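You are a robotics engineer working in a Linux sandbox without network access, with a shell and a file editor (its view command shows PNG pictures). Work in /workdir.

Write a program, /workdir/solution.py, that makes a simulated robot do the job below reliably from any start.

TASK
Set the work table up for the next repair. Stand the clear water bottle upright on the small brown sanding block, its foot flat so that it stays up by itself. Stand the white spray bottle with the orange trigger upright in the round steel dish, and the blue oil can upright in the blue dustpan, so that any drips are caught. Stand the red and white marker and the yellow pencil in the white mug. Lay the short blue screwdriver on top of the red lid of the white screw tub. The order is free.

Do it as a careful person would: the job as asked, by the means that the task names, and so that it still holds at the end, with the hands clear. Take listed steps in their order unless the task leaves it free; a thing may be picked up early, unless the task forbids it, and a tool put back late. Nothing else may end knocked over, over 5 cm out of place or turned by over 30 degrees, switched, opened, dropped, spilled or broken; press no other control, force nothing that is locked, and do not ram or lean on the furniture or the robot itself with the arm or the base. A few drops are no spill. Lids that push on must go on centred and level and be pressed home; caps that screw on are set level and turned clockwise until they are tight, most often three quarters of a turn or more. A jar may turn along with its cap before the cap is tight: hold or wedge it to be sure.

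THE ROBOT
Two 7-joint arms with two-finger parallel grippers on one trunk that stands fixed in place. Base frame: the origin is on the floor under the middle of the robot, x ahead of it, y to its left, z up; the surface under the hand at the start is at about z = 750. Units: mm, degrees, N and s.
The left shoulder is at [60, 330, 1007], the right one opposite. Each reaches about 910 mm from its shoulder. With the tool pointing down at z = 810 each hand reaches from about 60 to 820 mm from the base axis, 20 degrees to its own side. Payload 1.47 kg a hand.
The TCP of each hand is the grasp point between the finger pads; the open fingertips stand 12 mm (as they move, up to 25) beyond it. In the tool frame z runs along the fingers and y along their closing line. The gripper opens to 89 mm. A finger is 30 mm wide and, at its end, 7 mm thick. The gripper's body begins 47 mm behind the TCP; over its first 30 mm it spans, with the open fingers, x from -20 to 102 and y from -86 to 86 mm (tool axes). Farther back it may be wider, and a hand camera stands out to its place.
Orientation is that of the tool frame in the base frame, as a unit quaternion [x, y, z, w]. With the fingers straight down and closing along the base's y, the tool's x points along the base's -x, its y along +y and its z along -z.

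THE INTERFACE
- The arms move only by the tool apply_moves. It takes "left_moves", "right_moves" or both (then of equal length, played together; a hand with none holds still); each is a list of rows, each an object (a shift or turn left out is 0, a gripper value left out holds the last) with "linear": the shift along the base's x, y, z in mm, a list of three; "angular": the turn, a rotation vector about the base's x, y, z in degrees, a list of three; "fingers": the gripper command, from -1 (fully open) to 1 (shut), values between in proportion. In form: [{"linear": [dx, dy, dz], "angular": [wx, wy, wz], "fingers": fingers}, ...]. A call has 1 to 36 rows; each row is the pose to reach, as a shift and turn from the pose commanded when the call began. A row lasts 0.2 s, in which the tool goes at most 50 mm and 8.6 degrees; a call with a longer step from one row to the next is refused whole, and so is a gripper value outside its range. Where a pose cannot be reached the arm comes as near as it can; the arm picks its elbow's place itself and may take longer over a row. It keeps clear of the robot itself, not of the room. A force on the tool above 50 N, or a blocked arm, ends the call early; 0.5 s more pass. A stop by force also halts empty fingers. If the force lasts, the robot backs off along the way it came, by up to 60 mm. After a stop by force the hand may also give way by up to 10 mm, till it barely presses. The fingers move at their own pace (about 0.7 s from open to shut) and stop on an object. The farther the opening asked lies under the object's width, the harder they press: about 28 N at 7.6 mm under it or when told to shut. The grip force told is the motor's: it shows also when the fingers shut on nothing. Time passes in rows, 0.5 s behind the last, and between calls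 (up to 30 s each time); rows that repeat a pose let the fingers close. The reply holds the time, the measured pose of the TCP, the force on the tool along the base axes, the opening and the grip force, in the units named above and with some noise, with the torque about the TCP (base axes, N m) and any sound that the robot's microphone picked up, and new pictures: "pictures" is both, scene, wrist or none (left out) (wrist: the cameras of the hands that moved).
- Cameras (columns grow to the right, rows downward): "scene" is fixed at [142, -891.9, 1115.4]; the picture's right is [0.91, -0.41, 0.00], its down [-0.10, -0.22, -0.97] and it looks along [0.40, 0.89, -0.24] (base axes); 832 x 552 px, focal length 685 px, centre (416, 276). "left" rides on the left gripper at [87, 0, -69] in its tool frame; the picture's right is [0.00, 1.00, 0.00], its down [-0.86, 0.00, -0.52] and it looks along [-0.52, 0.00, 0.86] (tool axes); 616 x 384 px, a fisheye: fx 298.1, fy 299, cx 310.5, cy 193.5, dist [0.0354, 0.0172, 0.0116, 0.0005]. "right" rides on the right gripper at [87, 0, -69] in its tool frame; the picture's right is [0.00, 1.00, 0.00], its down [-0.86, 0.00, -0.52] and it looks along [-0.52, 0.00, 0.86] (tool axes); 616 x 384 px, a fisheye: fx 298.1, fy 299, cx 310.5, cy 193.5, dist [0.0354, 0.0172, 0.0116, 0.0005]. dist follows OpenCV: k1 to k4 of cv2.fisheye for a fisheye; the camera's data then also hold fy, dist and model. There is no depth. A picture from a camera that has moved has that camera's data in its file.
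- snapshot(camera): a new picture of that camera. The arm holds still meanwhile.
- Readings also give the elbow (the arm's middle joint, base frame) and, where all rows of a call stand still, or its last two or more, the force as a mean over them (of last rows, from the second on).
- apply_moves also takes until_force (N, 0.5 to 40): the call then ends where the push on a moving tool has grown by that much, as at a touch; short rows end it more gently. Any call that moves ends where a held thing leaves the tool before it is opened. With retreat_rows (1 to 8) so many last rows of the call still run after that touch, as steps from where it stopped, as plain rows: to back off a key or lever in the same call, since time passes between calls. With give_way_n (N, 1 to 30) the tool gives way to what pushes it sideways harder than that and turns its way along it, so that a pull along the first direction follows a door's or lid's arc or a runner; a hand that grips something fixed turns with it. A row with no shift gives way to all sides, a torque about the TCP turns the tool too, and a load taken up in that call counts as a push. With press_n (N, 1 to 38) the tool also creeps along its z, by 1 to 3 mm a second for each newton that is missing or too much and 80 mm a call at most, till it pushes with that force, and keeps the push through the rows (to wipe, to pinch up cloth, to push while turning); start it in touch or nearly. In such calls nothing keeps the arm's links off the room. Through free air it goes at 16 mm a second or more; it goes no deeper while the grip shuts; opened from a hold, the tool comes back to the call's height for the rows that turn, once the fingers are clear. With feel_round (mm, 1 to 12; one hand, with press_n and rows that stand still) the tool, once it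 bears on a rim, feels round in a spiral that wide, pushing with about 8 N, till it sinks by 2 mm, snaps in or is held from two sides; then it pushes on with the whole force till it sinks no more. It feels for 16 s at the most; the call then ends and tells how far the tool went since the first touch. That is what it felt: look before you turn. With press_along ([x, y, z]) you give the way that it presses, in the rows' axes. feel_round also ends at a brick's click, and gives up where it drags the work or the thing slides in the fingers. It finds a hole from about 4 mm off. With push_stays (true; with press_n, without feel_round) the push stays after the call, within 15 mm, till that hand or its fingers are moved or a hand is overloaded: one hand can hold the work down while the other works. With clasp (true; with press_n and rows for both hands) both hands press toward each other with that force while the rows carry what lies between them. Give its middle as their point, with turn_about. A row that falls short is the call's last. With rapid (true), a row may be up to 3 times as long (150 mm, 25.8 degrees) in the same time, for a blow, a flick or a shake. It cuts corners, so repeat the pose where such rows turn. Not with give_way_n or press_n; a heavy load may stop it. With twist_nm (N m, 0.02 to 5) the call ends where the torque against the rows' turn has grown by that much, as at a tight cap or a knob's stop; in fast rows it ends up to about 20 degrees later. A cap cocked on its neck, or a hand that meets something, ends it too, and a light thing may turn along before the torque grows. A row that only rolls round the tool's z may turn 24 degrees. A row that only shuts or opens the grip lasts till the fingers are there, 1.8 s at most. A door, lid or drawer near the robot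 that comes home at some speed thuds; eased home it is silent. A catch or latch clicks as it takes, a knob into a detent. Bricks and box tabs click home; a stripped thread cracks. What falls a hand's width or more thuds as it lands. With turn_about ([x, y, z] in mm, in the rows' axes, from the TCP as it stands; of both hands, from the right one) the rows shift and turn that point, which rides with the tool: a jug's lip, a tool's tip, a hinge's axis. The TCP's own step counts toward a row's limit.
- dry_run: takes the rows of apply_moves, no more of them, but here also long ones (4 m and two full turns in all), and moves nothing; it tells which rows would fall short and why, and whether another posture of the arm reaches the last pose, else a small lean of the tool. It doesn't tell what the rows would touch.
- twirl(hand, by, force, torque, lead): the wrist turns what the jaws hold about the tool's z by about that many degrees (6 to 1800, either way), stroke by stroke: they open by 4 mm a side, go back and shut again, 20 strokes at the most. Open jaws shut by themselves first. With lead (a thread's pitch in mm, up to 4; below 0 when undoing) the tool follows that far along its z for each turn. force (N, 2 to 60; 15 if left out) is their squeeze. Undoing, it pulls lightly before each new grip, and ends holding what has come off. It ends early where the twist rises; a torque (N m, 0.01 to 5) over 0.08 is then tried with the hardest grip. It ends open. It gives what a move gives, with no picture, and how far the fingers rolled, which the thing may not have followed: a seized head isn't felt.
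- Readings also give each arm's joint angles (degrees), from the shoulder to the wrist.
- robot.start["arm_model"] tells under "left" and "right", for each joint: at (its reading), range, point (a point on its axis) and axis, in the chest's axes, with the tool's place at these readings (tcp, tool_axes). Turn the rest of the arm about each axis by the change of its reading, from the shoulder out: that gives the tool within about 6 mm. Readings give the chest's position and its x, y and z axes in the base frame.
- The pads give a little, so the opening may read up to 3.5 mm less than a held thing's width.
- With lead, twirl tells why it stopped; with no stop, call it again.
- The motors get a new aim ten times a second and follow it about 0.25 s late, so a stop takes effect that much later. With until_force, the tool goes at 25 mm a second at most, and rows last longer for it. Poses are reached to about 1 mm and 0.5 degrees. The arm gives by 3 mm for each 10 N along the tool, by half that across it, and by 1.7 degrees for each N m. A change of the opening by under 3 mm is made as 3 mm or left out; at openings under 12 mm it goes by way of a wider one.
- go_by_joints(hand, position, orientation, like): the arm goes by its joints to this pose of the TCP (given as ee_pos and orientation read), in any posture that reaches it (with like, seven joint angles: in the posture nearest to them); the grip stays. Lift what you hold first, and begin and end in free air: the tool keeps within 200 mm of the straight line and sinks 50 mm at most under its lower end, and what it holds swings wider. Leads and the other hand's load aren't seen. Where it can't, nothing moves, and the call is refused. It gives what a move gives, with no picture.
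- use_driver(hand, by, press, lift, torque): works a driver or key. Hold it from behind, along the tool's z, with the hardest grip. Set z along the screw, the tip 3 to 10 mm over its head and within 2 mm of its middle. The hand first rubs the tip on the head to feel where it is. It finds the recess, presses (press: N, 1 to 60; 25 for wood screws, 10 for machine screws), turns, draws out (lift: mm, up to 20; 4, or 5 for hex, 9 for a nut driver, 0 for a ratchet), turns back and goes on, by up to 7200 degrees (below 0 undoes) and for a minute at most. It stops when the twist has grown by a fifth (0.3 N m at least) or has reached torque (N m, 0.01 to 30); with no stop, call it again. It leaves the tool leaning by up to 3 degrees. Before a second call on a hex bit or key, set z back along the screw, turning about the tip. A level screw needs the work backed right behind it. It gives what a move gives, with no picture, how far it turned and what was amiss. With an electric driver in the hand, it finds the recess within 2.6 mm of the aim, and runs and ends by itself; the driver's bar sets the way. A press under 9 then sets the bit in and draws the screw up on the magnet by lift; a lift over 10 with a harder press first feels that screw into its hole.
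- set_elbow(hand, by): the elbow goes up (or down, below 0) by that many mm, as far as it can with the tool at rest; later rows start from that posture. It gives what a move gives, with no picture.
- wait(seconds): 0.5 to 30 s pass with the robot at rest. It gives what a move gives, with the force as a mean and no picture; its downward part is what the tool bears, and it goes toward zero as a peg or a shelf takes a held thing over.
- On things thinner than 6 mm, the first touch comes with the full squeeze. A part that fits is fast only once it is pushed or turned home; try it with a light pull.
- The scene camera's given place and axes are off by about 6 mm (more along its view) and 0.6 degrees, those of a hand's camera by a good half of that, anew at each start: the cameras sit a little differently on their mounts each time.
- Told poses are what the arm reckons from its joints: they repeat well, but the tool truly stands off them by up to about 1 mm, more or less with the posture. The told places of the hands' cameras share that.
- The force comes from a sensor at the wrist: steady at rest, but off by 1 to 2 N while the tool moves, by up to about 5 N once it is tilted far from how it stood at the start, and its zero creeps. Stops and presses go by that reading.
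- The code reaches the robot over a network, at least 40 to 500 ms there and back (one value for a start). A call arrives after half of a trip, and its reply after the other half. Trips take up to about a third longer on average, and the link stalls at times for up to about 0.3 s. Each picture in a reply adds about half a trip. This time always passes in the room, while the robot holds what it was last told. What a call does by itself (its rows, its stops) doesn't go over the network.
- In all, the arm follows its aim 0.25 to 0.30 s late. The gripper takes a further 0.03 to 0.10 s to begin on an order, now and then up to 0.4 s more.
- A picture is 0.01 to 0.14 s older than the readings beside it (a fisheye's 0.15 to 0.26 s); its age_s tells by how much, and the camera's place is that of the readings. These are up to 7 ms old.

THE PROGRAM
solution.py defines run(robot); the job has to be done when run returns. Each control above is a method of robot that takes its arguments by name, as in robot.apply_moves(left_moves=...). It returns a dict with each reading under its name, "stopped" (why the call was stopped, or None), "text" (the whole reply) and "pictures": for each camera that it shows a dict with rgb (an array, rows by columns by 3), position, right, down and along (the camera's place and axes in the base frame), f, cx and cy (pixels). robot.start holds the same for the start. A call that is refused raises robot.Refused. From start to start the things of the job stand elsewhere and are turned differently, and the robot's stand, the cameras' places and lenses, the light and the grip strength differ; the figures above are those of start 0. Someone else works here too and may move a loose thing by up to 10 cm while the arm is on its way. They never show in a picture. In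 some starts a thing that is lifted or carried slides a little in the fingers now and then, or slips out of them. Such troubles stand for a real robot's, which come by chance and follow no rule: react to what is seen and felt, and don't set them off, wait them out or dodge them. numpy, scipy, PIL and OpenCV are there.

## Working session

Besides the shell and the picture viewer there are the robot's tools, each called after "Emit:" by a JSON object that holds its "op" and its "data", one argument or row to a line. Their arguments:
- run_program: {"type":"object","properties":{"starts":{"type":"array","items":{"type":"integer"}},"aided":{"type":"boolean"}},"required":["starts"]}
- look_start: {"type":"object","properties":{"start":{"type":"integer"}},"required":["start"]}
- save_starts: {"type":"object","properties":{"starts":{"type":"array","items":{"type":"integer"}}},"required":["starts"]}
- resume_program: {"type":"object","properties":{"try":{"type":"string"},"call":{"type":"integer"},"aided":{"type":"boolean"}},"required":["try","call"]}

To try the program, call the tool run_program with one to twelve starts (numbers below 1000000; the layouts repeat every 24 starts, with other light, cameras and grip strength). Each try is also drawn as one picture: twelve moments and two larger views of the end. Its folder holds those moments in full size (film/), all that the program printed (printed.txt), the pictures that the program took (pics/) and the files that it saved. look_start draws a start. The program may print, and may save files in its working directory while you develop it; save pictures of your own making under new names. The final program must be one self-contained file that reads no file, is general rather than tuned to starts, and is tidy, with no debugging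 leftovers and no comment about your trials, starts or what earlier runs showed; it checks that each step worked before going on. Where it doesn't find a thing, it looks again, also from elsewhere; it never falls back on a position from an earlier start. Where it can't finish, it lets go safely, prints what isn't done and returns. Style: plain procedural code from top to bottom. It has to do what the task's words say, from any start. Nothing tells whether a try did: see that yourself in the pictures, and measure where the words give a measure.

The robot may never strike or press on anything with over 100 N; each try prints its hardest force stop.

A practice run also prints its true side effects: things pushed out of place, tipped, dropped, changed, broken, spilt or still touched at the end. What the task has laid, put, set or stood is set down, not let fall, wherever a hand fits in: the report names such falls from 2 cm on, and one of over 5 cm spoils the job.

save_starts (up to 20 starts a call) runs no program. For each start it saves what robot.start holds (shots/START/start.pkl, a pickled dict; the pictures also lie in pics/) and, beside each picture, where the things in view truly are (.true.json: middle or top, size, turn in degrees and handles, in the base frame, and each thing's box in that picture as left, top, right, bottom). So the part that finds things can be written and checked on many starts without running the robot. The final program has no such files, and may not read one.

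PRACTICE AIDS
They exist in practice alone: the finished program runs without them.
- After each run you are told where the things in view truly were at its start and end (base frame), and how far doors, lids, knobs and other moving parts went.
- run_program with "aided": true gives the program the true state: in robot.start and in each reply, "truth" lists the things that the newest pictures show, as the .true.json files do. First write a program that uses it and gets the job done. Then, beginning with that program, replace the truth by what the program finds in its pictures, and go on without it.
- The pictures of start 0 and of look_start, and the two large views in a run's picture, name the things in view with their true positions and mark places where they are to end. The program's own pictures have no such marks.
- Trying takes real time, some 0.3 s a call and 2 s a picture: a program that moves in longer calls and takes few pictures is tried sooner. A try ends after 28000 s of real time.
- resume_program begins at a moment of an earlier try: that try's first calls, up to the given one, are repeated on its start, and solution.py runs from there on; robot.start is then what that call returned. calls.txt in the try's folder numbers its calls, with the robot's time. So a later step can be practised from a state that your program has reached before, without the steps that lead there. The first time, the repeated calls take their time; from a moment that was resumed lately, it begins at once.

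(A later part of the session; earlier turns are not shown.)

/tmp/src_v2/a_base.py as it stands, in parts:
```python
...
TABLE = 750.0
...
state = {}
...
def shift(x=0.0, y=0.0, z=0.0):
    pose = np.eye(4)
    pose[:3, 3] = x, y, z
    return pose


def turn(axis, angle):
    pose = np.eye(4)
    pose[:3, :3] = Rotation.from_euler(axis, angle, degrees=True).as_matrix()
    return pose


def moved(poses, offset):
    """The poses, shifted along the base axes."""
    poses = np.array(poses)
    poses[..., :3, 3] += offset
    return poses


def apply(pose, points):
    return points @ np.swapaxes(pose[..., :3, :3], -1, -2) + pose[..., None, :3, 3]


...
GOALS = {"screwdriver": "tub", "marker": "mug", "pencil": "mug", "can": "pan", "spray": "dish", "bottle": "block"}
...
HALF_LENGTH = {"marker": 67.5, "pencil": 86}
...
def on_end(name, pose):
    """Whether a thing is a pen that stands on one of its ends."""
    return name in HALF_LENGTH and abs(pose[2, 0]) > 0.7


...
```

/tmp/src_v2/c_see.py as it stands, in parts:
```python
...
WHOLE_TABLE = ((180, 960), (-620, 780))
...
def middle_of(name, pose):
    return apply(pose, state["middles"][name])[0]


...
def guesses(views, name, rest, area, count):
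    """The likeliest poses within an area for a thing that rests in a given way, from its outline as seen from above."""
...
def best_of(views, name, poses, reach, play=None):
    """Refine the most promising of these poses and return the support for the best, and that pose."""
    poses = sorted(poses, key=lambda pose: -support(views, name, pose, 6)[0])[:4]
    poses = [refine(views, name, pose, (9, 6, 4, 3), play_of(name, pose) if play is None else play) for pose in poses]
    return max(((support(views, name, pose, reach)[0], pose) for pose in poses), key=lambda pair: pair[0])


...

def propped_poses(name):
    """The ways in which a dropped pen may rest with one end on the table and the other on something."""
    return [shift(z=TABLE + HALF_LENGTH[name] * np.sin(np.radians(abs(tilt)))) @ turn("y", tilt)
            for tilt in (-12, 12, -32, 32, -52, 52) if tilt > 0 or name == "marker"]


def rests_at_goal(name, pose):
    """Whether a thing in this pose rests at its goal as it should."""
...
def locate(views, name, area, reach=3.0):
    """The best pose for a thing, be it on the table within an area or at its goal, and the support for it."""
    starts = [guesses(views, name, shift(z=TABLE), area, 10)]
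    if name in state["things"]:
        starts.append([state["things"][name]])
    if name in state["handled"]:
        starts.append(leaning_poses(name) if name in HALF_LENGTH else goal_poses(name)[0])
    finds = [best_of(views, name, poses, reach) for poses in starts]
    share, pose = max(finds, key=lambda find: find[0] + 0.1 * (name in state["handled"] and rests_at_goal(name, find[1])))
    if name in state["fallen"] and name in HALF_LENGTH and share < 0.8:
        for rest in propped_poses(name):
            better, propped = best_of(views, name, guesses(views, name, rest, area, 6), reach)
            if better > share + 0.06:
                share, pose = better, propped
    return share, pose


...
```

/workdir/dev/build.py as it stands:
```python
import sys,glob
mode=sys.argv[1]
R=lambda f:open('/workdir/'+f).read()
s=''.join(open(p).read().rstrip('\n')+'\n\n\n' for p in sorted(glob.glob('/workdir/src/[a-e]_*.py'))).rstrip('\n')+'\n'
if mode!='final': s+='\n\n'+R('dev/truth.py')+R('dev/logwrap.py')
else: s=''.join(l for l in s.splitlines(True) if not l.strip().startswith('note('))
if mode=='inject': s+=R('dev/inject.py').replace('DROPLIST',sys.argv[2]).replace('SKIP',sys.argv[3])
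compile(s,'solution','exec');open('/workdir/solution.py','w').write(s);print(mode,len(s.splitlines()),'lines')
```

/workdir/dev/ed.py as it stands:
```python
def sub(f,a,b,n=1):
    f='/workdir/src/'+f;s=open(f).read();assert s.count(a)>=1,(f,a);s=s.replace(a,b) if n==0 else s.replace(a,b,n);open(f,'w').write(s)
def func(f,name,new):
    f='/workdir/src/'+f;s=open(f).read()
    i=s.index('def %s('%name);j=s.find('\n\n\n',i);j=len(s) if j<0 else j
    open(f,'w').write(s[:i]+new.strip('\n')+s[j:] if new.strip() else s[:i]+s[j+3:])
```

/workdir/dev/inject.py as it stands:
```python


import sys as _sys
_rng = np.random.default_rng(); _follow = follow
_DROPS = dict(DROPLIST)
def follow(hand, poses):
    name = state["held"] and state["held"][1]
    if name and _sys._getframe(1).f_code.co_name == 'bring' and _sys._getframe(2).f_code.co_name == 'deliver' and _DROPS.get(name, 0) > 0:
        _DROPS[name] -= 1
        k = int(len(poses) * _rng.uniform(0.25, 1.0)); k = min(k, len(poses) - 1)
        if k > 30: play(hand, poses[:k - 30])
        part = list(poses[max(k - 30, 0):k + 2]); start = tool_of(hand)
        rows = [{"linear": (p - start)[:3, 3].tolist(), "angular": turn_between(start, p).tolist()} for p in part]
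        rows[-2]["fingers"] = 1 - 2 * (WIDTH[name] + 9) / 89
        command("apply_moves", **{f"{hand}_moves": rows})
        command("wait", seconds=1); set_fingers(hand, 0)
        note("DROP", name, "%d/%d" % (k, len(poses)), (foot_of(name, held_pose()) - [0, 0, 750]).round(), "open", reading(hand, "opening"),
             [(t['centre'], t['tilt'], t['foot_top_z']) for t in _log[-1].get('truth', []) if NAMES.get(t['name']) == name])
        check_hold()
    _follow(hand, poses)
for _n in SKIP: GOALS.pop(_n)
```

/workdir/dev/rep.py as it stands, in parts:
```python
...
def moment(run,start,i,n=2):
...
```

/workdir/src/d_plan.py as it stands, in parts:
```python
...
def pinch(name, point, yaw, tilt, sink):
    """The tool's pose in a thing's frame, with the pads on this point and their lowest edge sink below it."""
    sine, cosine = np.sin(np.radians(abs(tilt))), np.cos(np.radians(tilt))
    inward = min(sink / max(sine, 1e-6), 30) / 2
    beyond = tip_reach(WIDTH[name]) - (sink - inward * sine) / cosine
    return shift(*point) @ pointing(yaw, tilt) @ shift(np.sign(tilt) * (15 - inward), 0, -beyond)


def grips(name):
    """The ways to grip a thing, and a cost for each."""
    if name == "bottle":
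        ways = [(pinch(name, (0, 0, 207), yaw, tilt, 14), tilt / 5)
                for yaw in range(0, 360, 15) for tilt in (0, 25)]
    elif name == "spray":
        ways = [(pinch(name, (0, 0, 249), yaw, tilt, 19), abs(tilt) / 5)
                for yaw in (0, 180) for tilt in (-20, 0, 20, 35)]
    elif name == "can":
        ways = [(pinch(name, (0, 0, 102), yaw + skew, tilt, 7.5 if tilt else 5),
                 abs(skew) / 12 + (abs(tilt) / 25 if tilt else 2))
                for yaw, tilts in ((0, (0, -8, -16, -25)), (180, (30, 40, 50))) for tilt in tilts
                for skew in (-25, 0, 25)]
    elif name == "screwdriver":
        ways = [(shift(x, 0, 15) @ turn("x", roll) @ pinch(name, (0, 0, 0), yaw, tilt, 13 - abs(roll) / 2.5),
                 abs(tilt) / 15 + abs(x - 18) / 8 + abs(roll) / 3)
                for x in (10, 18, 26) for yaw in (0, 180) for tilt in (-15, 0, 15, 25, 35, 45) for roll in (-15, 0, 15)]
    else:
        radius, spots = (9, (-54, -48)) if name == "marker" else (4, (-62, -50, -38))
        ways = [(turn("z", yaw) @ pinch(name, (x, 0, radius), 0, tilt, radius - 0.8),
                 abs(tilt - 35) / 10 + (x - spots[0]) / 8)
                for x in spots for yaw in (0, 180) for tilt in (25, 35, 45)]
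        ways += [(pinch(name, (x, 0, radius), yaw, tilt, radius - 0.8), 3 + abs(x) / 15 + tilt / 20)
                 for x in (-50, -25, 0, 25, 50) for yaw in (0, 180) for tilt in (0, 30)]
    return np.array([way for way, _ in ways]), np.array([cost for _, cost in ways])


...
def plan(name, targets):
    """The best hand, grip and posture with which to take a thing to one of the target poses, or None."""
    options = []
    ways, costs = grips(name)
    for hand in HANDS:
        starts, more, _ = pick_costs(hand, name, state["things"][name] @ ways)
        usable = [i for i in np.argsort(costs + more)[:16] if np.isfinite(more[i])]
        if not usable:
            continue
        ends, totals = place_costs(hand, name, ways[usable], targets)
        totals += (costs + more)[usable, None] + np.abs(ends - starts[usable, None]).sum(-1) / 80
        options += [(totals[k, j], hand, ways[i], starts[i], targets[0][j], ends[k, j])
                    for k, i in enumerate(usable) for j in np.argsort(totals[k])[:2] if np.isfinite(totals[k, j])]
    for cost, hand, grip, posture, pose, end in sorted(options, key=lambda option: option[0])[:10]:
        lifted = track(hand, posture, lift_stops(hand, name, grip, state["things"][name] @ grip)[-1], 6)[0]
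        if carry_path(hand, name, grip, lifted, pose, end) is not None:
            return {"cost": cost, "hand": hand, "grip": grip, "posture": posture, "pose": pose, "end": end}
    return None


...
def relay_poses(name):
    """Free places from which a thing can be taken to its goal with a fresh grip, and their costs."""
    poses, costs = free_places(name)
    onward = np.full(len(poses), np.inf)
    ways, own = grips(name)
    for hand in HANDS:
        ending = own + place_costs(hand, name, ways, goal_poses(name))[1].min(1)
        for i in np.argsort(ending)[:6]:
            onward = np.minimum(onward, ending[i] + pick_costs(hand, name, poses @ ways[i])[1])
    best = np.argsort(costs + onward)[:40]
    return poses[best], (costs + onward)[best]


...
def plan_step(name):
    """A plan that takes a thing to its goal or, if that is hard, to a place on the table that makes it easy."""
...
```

View /workdir/dev/o.png

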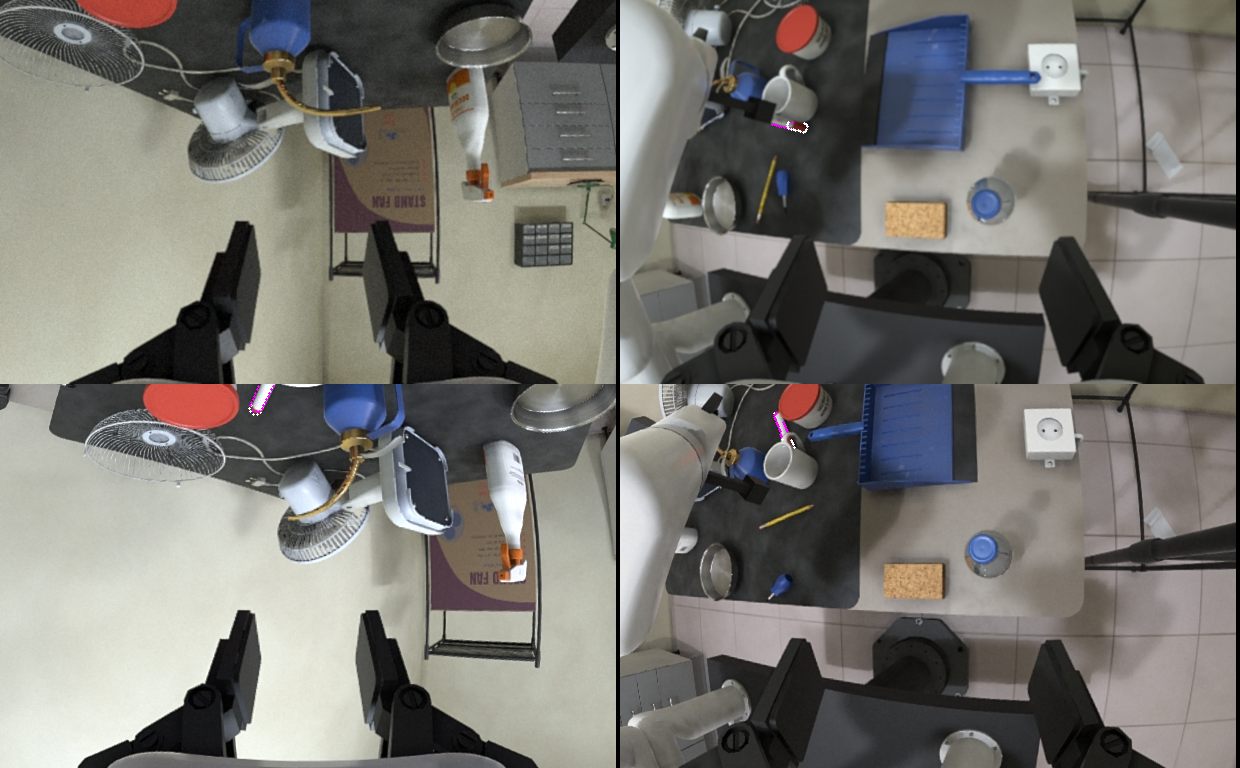

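```bash
cd /workdir/dev; cat > /tmp/e.py <<'E'
import sys; sys.path.insert(0,'/workdir/dev')
from ed import *
sub('d_plan.py','''def grips(name):
    """The ways to grip a thing, and a cost for each."""''','''def pen_grips(name, standing):
    """Grips near an end of a pen, from any side if it stands; if it lies, also others that serve to move it."""
    radius, spots = (9, (-54, -48)) if name == "marker" else (4, (-62, -50, -38))
    ways = [(turn("x", roll) @ turn("z", yaw) @ pinch(name, (x, 0, 0), 0, tilt, radius - 0.8),
             abs(tilt - 35) / 10 + (x - spots[0]) / 8)
            for x in spots for yaw in (0, 180) for tilt in (25, 35, 45) for roll in range(0, 360, 45 if standing else 360)]
    ways += [(turn("x", roll) @ pinch(name, (x, 0, 0), yaw, tilt, radius - 0.8 - abs(roll) / 2.8),
              3 + abs(x) / 15 + tilt / 20 + abs(roll))
             for x in (-50, -25, 0, 25, 50) for yaw in (0, 180) for tilt in (0, 30)
             for roll in ((-15, 0, 15) if name == "marker" else (0,))]
    return [(shift(z=radius) @ way, cost) for way, cost in ways]


def grips(name, pose):
    """The ways to grip a thing that rests in this pose, and a cost for each."""''')
s=open('/workdir/src/d_plan.py').read()
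i=s.index('        radius, spots = (9, (-54, -48)) if name == "marker" else (4, (-62, -50, -38))\n        ways = [(turn("z", yaw)');j=s.index('    return np.array([way for way, _ in ways]), np.array([cost for _, cost in ways])\n')
s=s[:i]+'        ways = pen_grips(name, on_end(name, pose))\n'+s[j:]
open('/workdir/src/d_plan.py','w').write(s)
sub('d_plan.py','ways, costs = grips(name)','ways, costs = grips(name, state["things"][name])')
sub('d_plan.py','ways, own = grips(name)','ways, own = grips(name, poses[0])')
func('c_see.py','propped_poses','''def propped_poses(name):
    """The ways in which a dropped pen may rest with one end on the table and the other on something or in the air."""
    return [shift(z=TABLE + HALF_LENGTH[name] * np.sin(np.radians(abs(tilt)))) @ turn("y", tilt)
            for tilt in (12, 32, 52, 72, 90, -12, -32, -52, -72, -90) if tilt > 0 or name == "marker"]
''')
sub('c_see.py','''    if name in state["fallen"] and name in HALF_LENGTH and share < 0.8:
        for rest in propped_poses(name):
            better, propped = best_of(views, name, guesses(views, name, rest, area, 6), reach)
            if better > share + 0.06:
                share, pose = better, propped
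    return share, pose
''','''    if name in state["fallen"] and name in HALF_LENGTH:
        bar = min(share, 0.7) if rests_at_goal(name, pose) else share + 0.06
        for rest in propped_poses(name) if bar < 0.86 else []:
            better, propped = best_of(views, name, guesses(views, name, rest, area, 6), reach)
            if better > bar:
                bar, share, pose = better, better, propped
    return share, pose
''')
E
python /tmp/e.py; cat > /tmp/a.py <<'E'
import sys; sys.path.insert(0,'/workdir/dev')
from rep import *
note=lambda *a:print(*a)
import off; off.note=note
for i in (50,):
    V,L=moment('013',20,i); state['things']['marker']=L[i]['things']['marker']
    t=time.time();s,p=locate(V,'marker',state['things']['marker'][:2,3:]+[-130,130]);print(s,middle_of('marker',p),p[:3,0].round(2),time.time()-t)
    state['things']['marker']=p
    w=plan_step('marker');print(w and (w['hand'],w['cost'],'relay' in w))
V,L=moment('013',20,151,24);print(len(V))
t=time.time();s,p=locate(V,'marker',WHOLE_TABLE);print(s,middle_of('marker',p),p[:3,0].round(2),time.time()-t)
state['things']['marker']=p
w=plan_step('marker');print(w and (w['hand'],w['cost'],'relay' in w))
V,L=moment('013',9,132,1)
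state['things']=L[133]['things']
w=plan_step('marker');print(w and (w['hand'],w['cost'],'relay' in w))
E
OMP_NUM_THREADS=1 python /tmp/a.py; cat tpen.py
```

```text
0.5862164983923769 [547.4  47.5 817.5] [ 0. -0. -1.] 7.920003652572632
('left', np.float64(7.73608074896663), False)
11
0.6139682243332341 [549.9  47.  817.5] [ 0.  0. -1.] 36.5348596572876
('right', np.float64(20.305561904771107), False)
('left', np.float64(51.09647563299373), True)
from rep import *
for s in map(int,sys.argv[2:]):
    r=int(sys.argv[1]);V,L=moment(r,s,30)
    for i,e in enumerate(L):
        if i and e['call']=='snapshot' and L[i-1]['call']=='snapshot' and L[i-2]['call']!='snapshot' and not e['held'] and L[i-4]['held']:
            n=L[i-4]['held'][1];V,L=moment(r,s,i);t=time.time()
            res=review(V,n,True);P=state['things'][n];T=truth_at(L,i)[n]
            print(s,i,n,res,rests_at_goal(n,P),'%.2f %d'%support(V,n,P,3),'err %.0f'%np.linalg.norm(middle_of(n,P)-middle_of(n,T)),'%.1fs'%(time.time()-t))
```

```bash
cd /workdir/dev; cat > inject2.py <<'E'


_rng = np.random.default_rng(); _done = set()
def _misbelieve(n):
    P0 = state["things"][n]
    others = cKDTree(np.vstack([apply(p, state["skins"][m]) for m, p in state["things"].items() if m != n])[:, :2])
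    for _ in range(100):
        a = _rng.uniform(0, 6.28); P = moved(P0, _rng.uniform(50, 100) * np.array([np.cos(a), np.sin(a), 0])) @ turn("z", _rng.uniform(-30, 30))
        if others.query(apply(P, state["skins"][n])[:, :2])[0].min() > 15 and P[0, 3] > 330:
            state["things"][n] = P; note("BELIEF", n, (P - P0)[:2, 3].round()); return
_plan_step, _deliver = plan_step, deliver
def plan_step(name):
    if name not in _done and name not in HALF_LENGTH:
        _done.add(name)
        if _rng.random() < 0.6: _misbelieve(name)
    return _plan_step(name)
def deliver():
    goal = GOALS[state["held"][1]]
    if goal not in _done:
        _done.add(goal)
        if _rng.random() < 0.6: _misbelieve(goal)
    return _deliver()
E
python - <<'E'
s=open('build.py').read()
if 'inject2' not in s:
    s=s.replace("compile(s,","if mode=='belief': s+=R('dev/inject2.py')\ncompile(s,")
open('build.py','w').write(s)
E
python build.py belief
```

```text
belief 1497 lines
```

Emit:
{"op": "run_program", "data": {
  "starts": [2,6,10,14,19,23],
  "aided": true
}}

```text
start 2: the program ran to its end; ended at 492 s after 248 calls; force stops 0; side effects: none; picture: runs/014_start2/film.png
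truly, at the start (base frame, mm): marker pen middle [430.0, -11.0, 759.0], turned -7.0 degrees; mug middle [668.0, 50.0, 797.0], turned 0.0 degrees; pencil middle [439.0, 59.0, 754.0], turned -21.0 degrees; oil can middle [591.0, 196.0, 843.0], turned -89.0 degrees; dustpan middle [674.0, -267.0, 782.0], turned 79.0 degrees; stubby screwdriver middle [467.0, 150.0, 765.0], turned 0.0 degrees; lid middle [810.0, 40.0, 816.0], turned -90.0 degrees; water bottle middle [450.0, -360.0, 856.0], turned -90.0 degrees; sanding block middle [410.0, -220.0, 765.0], turned -90.0 degrees; degreaser spray middle [415.0, 520.0, 885.0], turned -55.0 degrees; steel parts dish middle [433.0, 269.0, 771.0], turned -14.0 degrees; lid middle [450.0, -360.0, 960.0], turned -90.0 degrees; degreaser spray trigger middle [394.0, 550.0, 975.0], turned to -0.0 degrees (shut 0.0, open 20.0); base plate middle [656.0, 403.0, 839.0], turned 5.0 degrees; desk fan middle [747.0, 419.0, 841.0], turned 5.0 degrees
truly, at the end (base frame, mm): marker pen middle [649.0, 32.0, 823.0], turned 90.0 degrees; mug middle [668.0, 50.0, 797.0], turned 0.0 degrees; pencil middle [638.0, 66.0, 828.0], turned -31.0 degrees; oil can middle [680.0, -191.0, 847.0], turned -82.0 degrees; dustpan middle [674.0, -267.0, 782.0], turned 79.0 degrees; stubby screwdriver middle [805.0, 46.0, 836.0], turned -52.0 degrees; lid middle [810.0, 40.0, 816.0], turned -90.0 degrees; water bottle middle [410.0, -221.0, 886.0], turned -73.0 degrees; sanding block middle [410.0, -220.0, 765.0], turned -90.0 degrees; degreaser spray middle [434.0, 264.0, 899.0], turned -87.0 degrees; steel parts dish middle [433.0, 269.0, 771.0], turned -14.0 degrees; degreaser spray trigger middle [432.0, 300.0, 989.0], turned to -0.0 degrees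 (shut 0.0, open 20.0); lid middle [410.0, -221.0, 990.0], turned -73.0 degrees; base plate middle [656.0, 403.0, 839.0], turned 5.0 degrees
truly, parts that move: degreaser spray trigger turns from 0 (shut) to 20 (open) degrees: -0 at the start, -0 to -0 on the way, -0 at the end; tilt joint turns from 0 (shut) to 45 (open) degrees: 13.6 at the start, 13.6 to 13.6 on the way, 13.6 at the end; speed dial turns from 0 (shut) to 120 (open) degrees: 0 at the start, 0 to 0 on the way, 0 at the end
[29 41s] survey ([], '')
[29 41s] BELIEF screwdriver [-43. -41.]
[29 41s] plan screwdriver left 14
[34 77s] update screwdriver 0.00>0.82 95.0 81
Trouble: the screwdriver has been moved.
[34 77s] plan screwdriver left 13
[49 99s] BELIEF tub [ 56. -37.]
Trouble: the left hand finds no way to set the screwdriver down.
[57 115s] plan marker right 10
[85 174s] update marker 0.26>0.68 74.0 31
[85 174s] plan pencil right 14
[104 216s] update tub 0.01>0.84 76.0 82
[107 229s] touch pencil True [-0.2  0.1 -4.4]
[109 229s] slide pencil 12 0.99 [-2.  3. -8.]
[118 244s] update pencil 0.18>0.92 39.0 172
[118 244s] plan can right 2
[133 274s] BELIEF pan [ 53. -51.]
[137 286s] update pan 0.14>0.68 157.0 137
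[150 314s] BELIEF spray [ -3. -81.]
[150 314s] plan spray left 0
[157 329s] update spray 0.13>0.71 169.0 81
Trouble: the spray has been moved.
[157 329s] plan spray left 1
[170 350s] BELIEF dish [74. 11.]
[173 360s] update dish 0.11>0.76 118.0 91
[183 377s]   ~moved degreaser spray [434. 267. 900.] -> [434. 264. 899.] tilt 0 yaw -87.0
[186 384s] plan bottle right 0
[215 434s] plan screwdriver left 11
Done: all six things were seen in their places.
real 919 s, cpu 151, in calls 675

start 6: the program ran to its end; ended at 530 s after 249 calls; force stops 0; side effects: none; picture: runs/014_start6/film.png
truly, at the start (base frame, mm): marker pen middle [512.0, -80.0, 759.0], turned 83.0 degrees; mug middle [642.0, -64.0, 797.0], turned -45.0 degrees; pencil middle [450.0, 35.0, 754.0], turned 175.0 degrees; oil can middle [671.0, 155.0, 843.0], turned 30.0 degrees; dustpan middle [687.0, -300.0, 782.0], turned -5.0 degrees; stubby screwdriver middle [404.0, -31.0, 765.0], turned -148.0 degrees; lid middle [810.0, -10.0, 816.0], turned -90.0 degrees; water bottle middle [450.0, -410.0, 856.0], turned -90.0 degrees; sanding block middle [410.0, -270.0, 765.0], turned -90.0 degrees; degreaser spray middle [532.0, 385.0, 885.0], turned -22.0 degrees; steel parts dish middle [455.0, 198.0, 771.0], turned -174.0 degrees; degreaser spray trigger middle [498.0, 398.0, 975.0], turned to -0.0 degrees (shut 0.0, open 20.0); lid middle [450.0, -410.0, 960.0], turned -90.0 degrees; base plate middle [656.0, 353.0, 839.0], turned 5.0 degrees
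truly, at the end (base frame, mm): marker pen middle [635.0, -70.0, 822.0], turned 75.0 degrees; mug middle [657.0, -63.0, 797.0], turned -31.0 degrees; pencil middle [627.0, -40.0, 829.0], turned 154.0 degrees; oil can middle [738.0, -276.0, 847.0], turned -95.0 degrees; dustpan middle [687.0, -300.0, 782.0], turned -5.0 degrees; stubby screwdriver middle [818.0, -14.0, 836.0], turned 155.0 degrees; lid middle [810.0, -10.0, 816.0], turned -90.0 degrees; water bottle middle [412.0, -268.0, 886.0], turned -51.0 degrees; sanding block middle [410.0, -270.0, 765.0], turned -90.0 degrees; degreaser spray middle [456.0, 198.0, 899.0], turned -55.0 degrees; steel parts dish middle [455.0, 198.0, 771.0], turned -174.0 degrees; lid middle [412.0, -268.0, 990.0], turned -51.0 degrees; degreaser spray trigger middle [435.0, 229.0, 989.0], turned to -0.0 degrees (shut 0.0, open 20.0); base plate middle [656.0, 353.0, 839.0], turned 5.0 degrees
truly, parts that move: degreaser spray trigger turns from 0 (shut) to 20 (open) degrees: -0 at the start, -0 to -0 on the way, -0 at the end; tilt joint turns from 0 (shut) to 45 (open) degrees: 13.6 at the start, 13.6 to 13.6 on the way, 13.6 at the end; speed dial turns from 0 (shut) to 120 (open) degrees: 0 at the start, 0 to 0 on the way, 0 at the end
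[29 43s] survey ([], '')
[29 43s] BELIEF screwdriver [-48. -15.]
[29 43s] plan screwdriver left 7
[34 80s] update screwdriver 0.00>0.83 96.0 57
Trouble: the screwdriver has been moved.
[34 80s] plan screwdriver left 7
[59 124s] plan marker right 8
[76 155s] BELIEF mug [ 56. -13.]
[77 155s]   ~moved mug [642. -64. 797.] -> [657. -63. 797.] tilt 0 yaw -31.0
[80 169s] update mug 0.17>0.74 59.0 66
[92 199s] update marker 0.22>0.70 69.0 35
[92 199s] plan pencil right 9
[115 254s] touch pencil True [-0.3  0.4  5.8]
[121 262s] update pencil 0.00>0.86 50.0 67
[121 262s] relay can left 7
[147 322s] plan can right 3
[176 390s] BELIEF spray [-9. 62.]
[176 390s] plan spray left 1
[184 407s] update spray 0.17>0.76 177.0 89
Trouble: the spray has been moved.
[184 407s] plan spray left 1
[210 458s] BELIEF bottle [-94.  -1.]
[210 458s] plan bottle right 1
[215 468s] update bottle 0.03>0.70 129.0 97
Trouble: the bottle has been moved.
[215 468s] plan bottle right 1
[229 491s] BELIEF block [49. 78.]
[232 498s] update block 0.00>0.81 89.0 214
Done: all six things were seen in their places.
real 963 s, cpu 159, in calls 717

start 10: the program ran to its end; ended at 681 s after 298 calls; force stops 0; side effects: none; picture: runs/014_start10/film.png
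truly, at the start (base frame, mm): marker pen middle [479.0, -201.0, 759.0], turned -77.0 degrees; mug middle [668.0, 0.0, 797.0], turned 0.0 degrees; pencil middle [448.0, -26.0, 754.0], turned -102.0 degrees; oil can middle [638.0, 129.0, 843.0], turned 160.0 degrees; dustpan middle [665.0, -276.0, 782.0], turned 92.0 degrees; stubby screwdriver middle [372.0, 73.0, 765.0], turned 105.0 degrees; lid middle [810.0, -10.0, 816.0], turned -90.0 degrees; water bottle middle [450.0, -410.0, 856.0], turned -90.0 degrees; sanding block middle [410.0, -270.0, 765.0], turned -90.0 degrees; degreaser spray middle [411.0, 444.0, 885.0], turned 121.0 degrees; steel parts dish middle [423.0, 239.0, 771.0], turned 107.0 degrees; degreaser spray trigger middle [430.0, 412.0, 975.0], turned to -0.0 degrees (shut 0.0, open 20.0); lid middle [450.0, -410.0, 960.0], turned -90.0 degrees; base plate middle [656.0, 353.0, 839.0], turned 5.0 degrees
truly, at the end (base frame, mm): marker pen middle [640.0, 12.0, 822.0], turned 149.0 degrees; mug middle [668.0, 0.0, 797.0], turned 0.0 degrees; pencil middle [633.0, -13.0, 829.0], turned 8.0 degrees; oil can middle [665.0, -250.0, 846.0], turned 92.0 degrees; dustpan middle [665.0, -276.0, 782.0], turned 92.0 degrees; stubby screwdriver middle [821.0, -5.0, 834.0], turned -125.0 degrees; lid middle [810.0, -10.0, 816.0], turned -90.0 degrees; water bottle middle [410.0, -269.0, 886.0], turned -68.0 degrees; sanding block middle [410.0, -270.0, 765.0], turned -90.0 degrees; degreaser spray middle [429.0, 247.0, 899.0], turned 91.0 degrees; steel parts dish middle [423.0, 239.0, 771.0], turned 107.0 degrees; lid middle [410.0, -269.0, 990.0], turned -68.0 degrees; degreaser spray trigger middle [429.0, 210.0, 989.0], turned to -0.0 degrees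 (shut 0.0, open 20.0); base plate middle [656.0, 353.0, 839.0], turned 5.0 degrees
truly, parts that move: degreaser spray trigger turns from 0 (shut) to 20 (open) degrees: -0 at the start, -0 to -0 on the way, -0 at the end; tilt joint turns from 0 (shut) to 45 (open) degrees: 13.6 at the start, 13.6 to 13.6 on the way, 13.6 at the end; speed dial turns from 0 (shut) to 120 (open) degrees: 0 at the start, 0 to 0 on the way, 0 at the end; swing knob slides from 0 (shut) to 8 (open) mm: 0 at the start, 0 to 0 on the way, 0 at the end
[29 49s] survey ([], '')
[29 49s] plan screwdriver right 5
[43 104s] BELIEF tub [ 90. -34.]
Trouble: the right hand finds no way to set the screwdriver down.
[51 123s] relay screwdriver right 15
[72 169s] plan screwdriver right 12
[88 202s] update tub 0.00>0.79 70.0 99
[89 208s] carried screwdriver 14 elbow 60.4
[94 218s] touch screwdriver True [ 7.1 -2.4  6.5]
[97 218s]   ~moved stubby screwdriver [821.  -5. 843.] -> [821.  -5. 834.] tilt 5 yaw -125.0
[100 226s] plan marker right 9
[108 243s]   ~moved marker pen [ 479. -201.  759.] -> [ 477. -280.  759.] tilt 0 yaw -79.0
[110 247s] update marker 0.05>0.69 90.0 79
Trouble: the marker has been moved.
[111 252s] relay marker right 24
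[130 302s] touch marker True [ 1.1 -0.6  7.4]
[134 307s] plan marker right 8
[147 340s] BELIEF mug [-74.  41.]
[150 349s] update mug 0.20>0.76 78.0 102
[162 381s] update marker 0.34>0.67 37.0 40
[162 381s] plan pencil left 16
[185 440s] touch pencil True [ 0.3 -1.2 -4. ]
[191 449s] update pencil 0.00>0.79 47.0 177
[191 449s] BELIEF can [75.  3.]
[191 449s] plan can left 4
[198 463s] update can 0.07>0.81 266.0 96
Trouble: the can has been moved.
[198 463s] plan can right 2
[228 534s] BELIEF spray [-28. -50.]
[228 534s] plan spray left 1
[234 550s] update spray 0.09>0.76 181.0 65
Trouble: the spray has been moved.
[234 550s] plan spray left 1
[247 574s] BELIEF dish [49. 36.]
[250 581s] update dish 0.17>0.51 117.0 78
[259 602s] update dish 0.46>0.73 123.0 18
[263 612s] BELIEF bottle [-69.  29.]
[263 612s] plan bottle right 1
[268 622s] update bottle 0.10>0.76 124.0 78
Trouble: the bottle has been moved.
[268 622s] plan bottle right 1
Done: all six things were seen in their places.
real 1184 s, cpu 177, in calls 920

start 14: the program ran to its end; ended at 526 s after 253 calls; force stops 0; side effects: none; picture: runs/014_start14/film.png
truly, at the start (base frame, mm): marker pen middle [414.0, 1.0, 759.0], turned -100.0 degrees; mug middle [536.0, 63.0, 797.0], turned -179.0 degrees; pencil middle [391.0, -101.0, 754.0], turned -177.0 degrees; oil can middle [630.0, 180.0, 843.0], turned 0.0 degrees; dustpan middle [651.0, -218.0, 782.0], turned 91.0 degrees; stubby screwdriver middle [344.0, 129.0, 765.0], turned 8.0 degrees; lid middle [760.0, 40.0, 816.0], turned -90.0 degrees; water bottle middle [400.0, -360.0, 856.0], turned -90.0 degrees; sanding block middle [360.0, -220.0, 765.0], turned -90.0 degrees; degreaser spray middle [546.0, 610.0, 885.0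], turned -149.0 degrees; steel parts dish middle [407.0, 267.0, 771.0], turned 70.0 degrees; lid middle [400.0, -360.0, 960.0], turned -90.0 degrees; base plate middle [606.0, 403.0, 839.0], turned 5.0 degrees; desk fan middle [697.0, 419.0, 841.0], turned 5.0 degrees
truly, at the end (base frame, mm): marker pen middle [547.0, 51.0, 821.0], turned -127.0 degrees; mug middle [536.0, 63.0, 797.0], turned -179.0 degrees; pencil middle [531.0, 56.0, 831.0], turned 61.0 degrees; oil can middle [642.0, -188.0, 847.0], turned 73.0 degrees; dustpan middle [651.0, -218.0, 782.0], turned 91.0 degrees; stubby screwdriver middle [752.0, 37.0, 836.0], turned 15.0 degrees; lid middle [760.0, 40.0, 816.0], turned -90.0 degrees; water bottle middle [360.0, -220.0, 886.0], turned -66.0 degrees; sanding block middle [360.0, -220.0, 765.0], turned -90.0 degrees; degreaser spray middle [410.0, 268.0, 899.0], turned 178.0 degrees; steel parts dish middle [407.0, 267.0, 771.0], turned 70.0 degrees; degreaser spray trigger middle [446.0, 267.0, 989.0], turned to -0.0 degrees (shut 0.0, open 20.0); lid middle [360.0, -220.0, 990.0], turned -66.0 degrees; base plate middle [606.0, 403.0, 839.0], turned 5.0 degrees; desk fan middle [697.0, 419.0, 841.0], turned 5.0 degrees
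truly, parts that move: speed dial turns from 0 (shut) to 120 (open) degrees: 0 at the start, 0 to 0 on the way, 0 at the end; degreaser spray trigger turns from 0 (shut) to 20 (open) degrees: -0 at the start, -0 to -0 on the way, -0 at the end; tilt joint turns from 0 (shut) to 45 (open) degrees: 13.6 at the start, 13.6 to 13.6 on the way, 13.6 at the end; fan head turns from -40 (shut) to 40 (open) degrees: 30.7 at the start, 30.7 to 30.7 on the way, 30.7 at the end
[29 42s] survey ([], '')
[29 42s] BELIEF screwdriver [ 91. -33.]
[29 42s] plan screwdriver left 11
[34 79s] update screwdriver 0.00>0.75 97.0 103
Trouble: the screwdriver has been moved.
[34 79s] plan screwdriver right 5
[62 133s] plan marker left 9
[79 164s] BELIEF mug [-41.  37.]
[83 179s] update mug 0.17>0.78 54.0 77
[95 208s] update marker 0.38>0.71 36.0 35
[95 208s] plan pencil left 14
[127 272s] update pencil 0.08>0.91 39.0 175
[127 272s] BELIEF can [-10.  60.]
[127 272s] plan can left 9
[133 283s] update can 0.09>0.86 235.0 93
Trouble: the can has been moved.
[133 283s] plan can left 13
[146 308s] BELIEF pan [ 47. -78.]
Trouble: the left hand finds no way to set the can down.
[155 327s] update pan 0.01>0.70 100.0 100
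[155 327s] BELIEF spray [-1. 60.]
[155 327s] plan spray left 2
[160 338s] update spray 0.20>0.73 154.0 83
Trouble: the spray has been moved.
[160 338s] plan spray left 2
[186 391s] BELIEF bottle [-51.   7.]
[186 391s] plan bottle right 1
[192 403s] update bottle 0.11>0.72 128.0 71
Trouble: the bottle has been moved.
[192 403s] plan bottle right 0
[219 450s] plan can left 6
Done: all six things were seen in their places.
real 963 s, cpu 160, in calls 745

start 19: the program ran to its end; ended at 545 s after 290 calls; force stops 0; side effects: none; picture: runs/014_start19/film.png
truly, at the start (base frame, mm): marker pen middle [440.0, -100.0, 759.0], turned 0.0 degrees; mug middle [618.0, 0.0, 797.0], turned 0.0 degrees; pencil middle [404.0, -7.0, 754.0], turned 25.0 degrees; oil can middle [646.0, 149.0, 843.0], turned 6.0 degrees; dustpan middle [670.0, -355.0, 782.0], turned 118.0 degrees; stubby screwdriver middle [441.0, 84.0, 765.0], turned -27.0 degrees; lid middle [760.0, -10.0, 816.0], turned -90.0 degrees; water bottle middle [400.0, -410.0, 856.0], turned -90.0 degrees; sanding block middle [360.0, -270.0, 765.0], turned -90.0 degrees; degreaser spray middle [360.0, 537.0, 885.0], turned -117.0 degrees; steel parts dish middle [434.0, 246.0, 771.0], turned -77.0 degrees; lid middle [400.0, -410.0, 960.0], turned -90.0 degrees; base plate middle [606.0, 353.0, 839.0], turned 5.0 degrees
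truly, at the end (base frame, mm): marker pen middle [587.0, -11.0, 822.0], turned 44.0 degrees; mug middle [618.0, 0.0, 797.0], turned 0.0 degrees; pencil middle [596.0, -26.0, 832.0], turned 32.0 degrees; oil can middle [634.0, -288.0, 847.0], turned -61.0 degrees; dustpan middle [670.0, -355.0, 782.0], turned 118.0 degrees; stubby screwdriver middle [752.0, -8.0, 836.0], turned -17.0 degrees; lid middle [760.0, -10.0, 816.0], turned -90.0 degrees; water bottle middle [361.0, -268.0, 886.0], turned -53.0 degrees; sanding block middle [360.0, -270.0, 765.0], turned -90.0 degrees; degreaser spray middle [432.0, 247.0, 899.0], turned -163.0 degrees; steel parts dish middle [434.0, 246.0, 771.0], turned -77.0 degrees; lid middle [361.0, -268.0, 990.0], turned -53.0 degrees; degreaser spray trigger middle [467.0, 258.0, 989.0], turned to -0.0 degrees (shut 0.0, open 20.0); base plate middle [606.0, 353.0, 839.0], turned 5.0 degrees; desk fan middle [697.0, 369.0, 841.0], turned 5.0 degrees
truly, parts that move: tilt joint turns from 0 (shut) to 45 (open) degrees: 13.6 at the start, 13.6 to 13.6 on the way, 13.6 at the end; speed dial turns from 0 (shut) to 120 (open) degrees: 0 at the start, 0 to 0 on the way, 0 at the end; degreaser spray trigger turns from 0 (shut) to 20 (open) degrees: -0 at the start, -0 to -0 on the way, -0 at the end
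[29 37s] survey ([], '')
[29 37s] BELIEF screwdriver [-68.   0.]
[29 37s] plan screwdriver right 4
[34 73s] update screwdriver 0.00>0.80 105.0 86
Trouble: the screwdriver has been moved.
[34 73s] plan screwdriver right 6
[49 98s] BELIEF tub [31. 90.]
Trouble: the right hand finds no way to set the screwdriver down.
[57 113s] plan marker left 8
[64 126s] update tub 0.00>0.82 44.0 97
[73 140s] BELIEF mug [-71. -10.]
[77 152s] update mug 0.06>0.68 81.0 72
[89 178s] update marker 0.17>0.65 35.0 38
[89 178s] plan pencil left 17
[110 229s] touch pencil True [ 0.6  0.1 11.8]
[121 245s] update pencil 0.23>0.56 54.0 185
[121 245s] BELIEF can [85. 23.]
[121 245s] no plan can
[121 245s] plan spray left 1
[125 254s] update can 0.06>0.75 131.0 91
[147 296s] plan bottle right 1
[161 316s] BELIEF block [-4. 50.]
[164 322s] update block 0.12>0.80 94.0 172
[177 343s] plan screwdriver right 4
[194 373s] update tub 0.69>0.86 102.0 12
[234 427s] relay can left 7
[257 476s] plan can right 1
Done: all six things were seen in their places.
real 1009 s, cpu 172, in calls 765

start 23: the program ran to its end; ended at 498 s after 241 calls; force stops 0; side effects: none; picture: runs/014_start23/film.png
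truly, at the start (base frame, mm): marker pen middle [454.0, -201.0, 759.0], turned 57.0 degrees; mug middle [441.0, -56.0, 797.0], turned 104.0 degrees; pencil middle [330.0, -82.0, 754.0], turned -106.0 degrees; oil can middle [654.0, 131.0, 843.0], turned -178.0 degrees; dustpan middle [660.0, -212.0, 782.0], turned -90.0 degrees; stubby screwdriver middle [424.0, 119.0, 765.0], turned 164.0 degrees; lid middle [760.0, -10.0, 816.0], turned -90.0 degrees; water bottle middle [400.0, -410.0, 856.0], turned -90.0 degrees; sanding block middle [360.0, -270.0, 765.0], turned -90.0 degrees; degreaser spray middle [404.0, 466.0, 885.0], turned 11.0 degrees; steel parts dish middle [440.0, 244.0, 771.0], turned 5.0 degrees; lid middle [400.0, -410.0, 960.0], turned -90.0 degrees; degreaser spray trigger middle [368.0, 460.0, 975.0], turned to -0.0 degrees (shut 0.0, open 20.0); base plate middle [606.0, 353.0, 839.0], turned 5.0 degrees
truly, at the end (base frame, mm): marker pen middle [437.0, -65.0, 822.0], turned 118.0 degrees; mug middle [446.0, -62.0, 797.0], turned 94.0 degrees; pencil middle [454.0, -100.0, 829.0], turned 139.0 degrees; oil can middle [682.0, -277.0, 847.0], turned 144.0 degrees; dustpan middle [660.0, -212.0, 782.0], turned -90.0 degrees; stubby screwdriver middle [761.0, -19.0, 836.0], turned 93.0 degrees; lid middle [760.0, -10.0, 816.0], turned -90.0 degrees; water bottle middle [360.0, -268.0, 886.0], turned -72.0 degrees; sanding block middle [360.0, -270.0, 765.0], turned -90.0 degrees; degreaser spray middle [440.0, 246.0, 899.0], turned -23.0 degrees; steel parts dish middle [440.0, 244.0, 771.0], turned 5.0 degrees; lid middle [360.0, -268.0, 990.0], turned -72.0 degrees; degreaser spray trigger middle [406.0, 260.0, 989.0], turned to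 -0.0 degrees (shut 0.0, open 20.0); base plate middle [606.0, 353.0, 839.0], turned 5.0 degrees; desk fan middle [697.0, 369.0, 841.0], turned 5.0 degrees
truly, parts that move: degreaser spray trigger turns from 0 (shut) to 20 (open) degrees: -0 at the start, -0 to -0 on the way, -0 at the end; tilt joint turns from 0 (shut) to 45 (open) degrees: 13.6 at the start, 13.6 to 13.6 on the way, 13.6 at the end; speed dial turns from 0 (shut) to 120 (open) degrees: 0 at the start, 0 to 0 on the way, 0 at the end
[31 44s] survey ([], '')
[31 44s] plan screwdriver right 12
[57 117s] relay marker left 14
[83 173s] plan marker right 9
[99 206s] BELIEF mug [ 24. -82.]
[100 206s]   ~moved mug [441. -56. 797.] -> [446. -62. 797.] tilt 0 yaw 94.0
[103 219s] update mug 0.23>0.67 74.0 144
[115 246s] update marker 0.34>0.67 33.0 20
[115 246s] plan pencil right 19
[131 283s] carried pencil 32 elbow -39.7
[136 298s] touch pencil True [ 0.9 -0.2 -3.8]
[138 298s] update mug 0.57>0.78 196.0 145
[142 306s] update pencil 0.01>1.16 43.0 174
[142 306s] BELIEF can [-60. -67.]
[142 306s] plan can right 1
[148 317s] update marker 0.16>0.68 49.0 14
[148 317s] update can 0.01>0.80 235.0 105
Trouble: the can has been moved.
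[148 317s] plan can right 2
[174 374s] BELIEF spray [-66. -35.]
[174 374s] plan spray left 1
[180 386s] update spray 0.08>0.69 184.0 81
Trouble: the spray has been moved.
[180 386s] plan spray left 1
[206 434s] plan bottle right 1
[221 460s] BELIEF block [68. 15.]
[224 466s] update block 0.01>0.84 71.0 182
Done: all six things were seen in their places.
real 918 s, cpu 158, in calls 672
```

```bash
cd /workdir/dev; python build.py final; cd ..; awk 'length>120{print FILENAME": "FNR": "length": "$0}' solution.py; grep -n "note\b\|truth\|debug\|TODO" solution.py; python - <<'E'
import ast,re,collections
s=open('/workdir/solution.py').read();t=ast.parse(s)
names=collections.Counter(n.id for n in ast.walk(t) if isinstance(n,ast.Name) and isinstance(n.ctx,ast.Load))
for n in t.body:
    if isinstance(n,(ast.FunctionDef,ast.ClassDef)) and not names[n.name]: print('unused',n.name)
    if isinstance(n,ast.Assign):
        for x in ast.walk(n):
            if isinstance(x,ast.Name) and isinstance(x.ctx,ast.Store) and x.id.isupper() and not names[x.id]: print('unused',x.id)
for f in ast.walk(t):
    if isinstance(f,ast.FunctionDef):
        loads={n.id for n in ast.walk(f) if isinstance(n,ast.Name) and isinstance(n.ctx,ast.Load)}
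        st={n.id for n in ast.walk(f) if isinstance(n,ast.Name) and isinstance(n.ctx,ast.Store)}|{a.arg for a in f.args.args}
        if st-loads-{'_'}: print(f.name,'unused locals',st-loads-{'_'})
print([f.name for f in t.body if isinstance(f,ast.FunctionDef) and not ast.get_docstring(f)])
E
```

```text
final 1380 lines
solution.py: 143: 121:             ("white", apply(shift(263, 0, 92) @ turn("z", -15) @ turn("x", 90), lathe((-57, 94), (-33, 108), (0, 60))))],
solution.py: 592: 122:     """How many mm along its normal the picture's edge lies from each point, how clear it is, and a pixel's size there."""
solution.py: 781: 122:     share, pose = max(finds, key=lambda find: find[0] + 0.1 * (name in state["handled"] and rests_at_goal(name, find[1])))
solution.py: 837: 121:         poses = np.array([shift(x - abs(swing), max(SIDE[hand] * y, -370), 1150) @ pointing(SIDE[hand] * yaw + swing, 27)
solution.py: 889: 123:             for x in spots for yaw in (0, 180) for tilt in (25, 35, 45) for roll in range(0, 360, 45 if standing else 360)]
solution.py: 995: 121:     """Straight and bent paths on which a held thing turns by yaw and rises only as far as it has to, and their costs."""
unused run
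['shift', 'turn', 'apply', 'heading', 'arm_model', 'other_hand', 'distance', 'reading', 'joints_of', 'tool_of', 'held_pose', 'follow', 'glide', 'set_fingers', 'go_home', 'ramp', 'sample', 'make_view', 'snap', 'prepare_shapes', 'middle_of', 'open_for', 'in_place', 'holds_well', 'check_hold', 'prepare', 'run']
```

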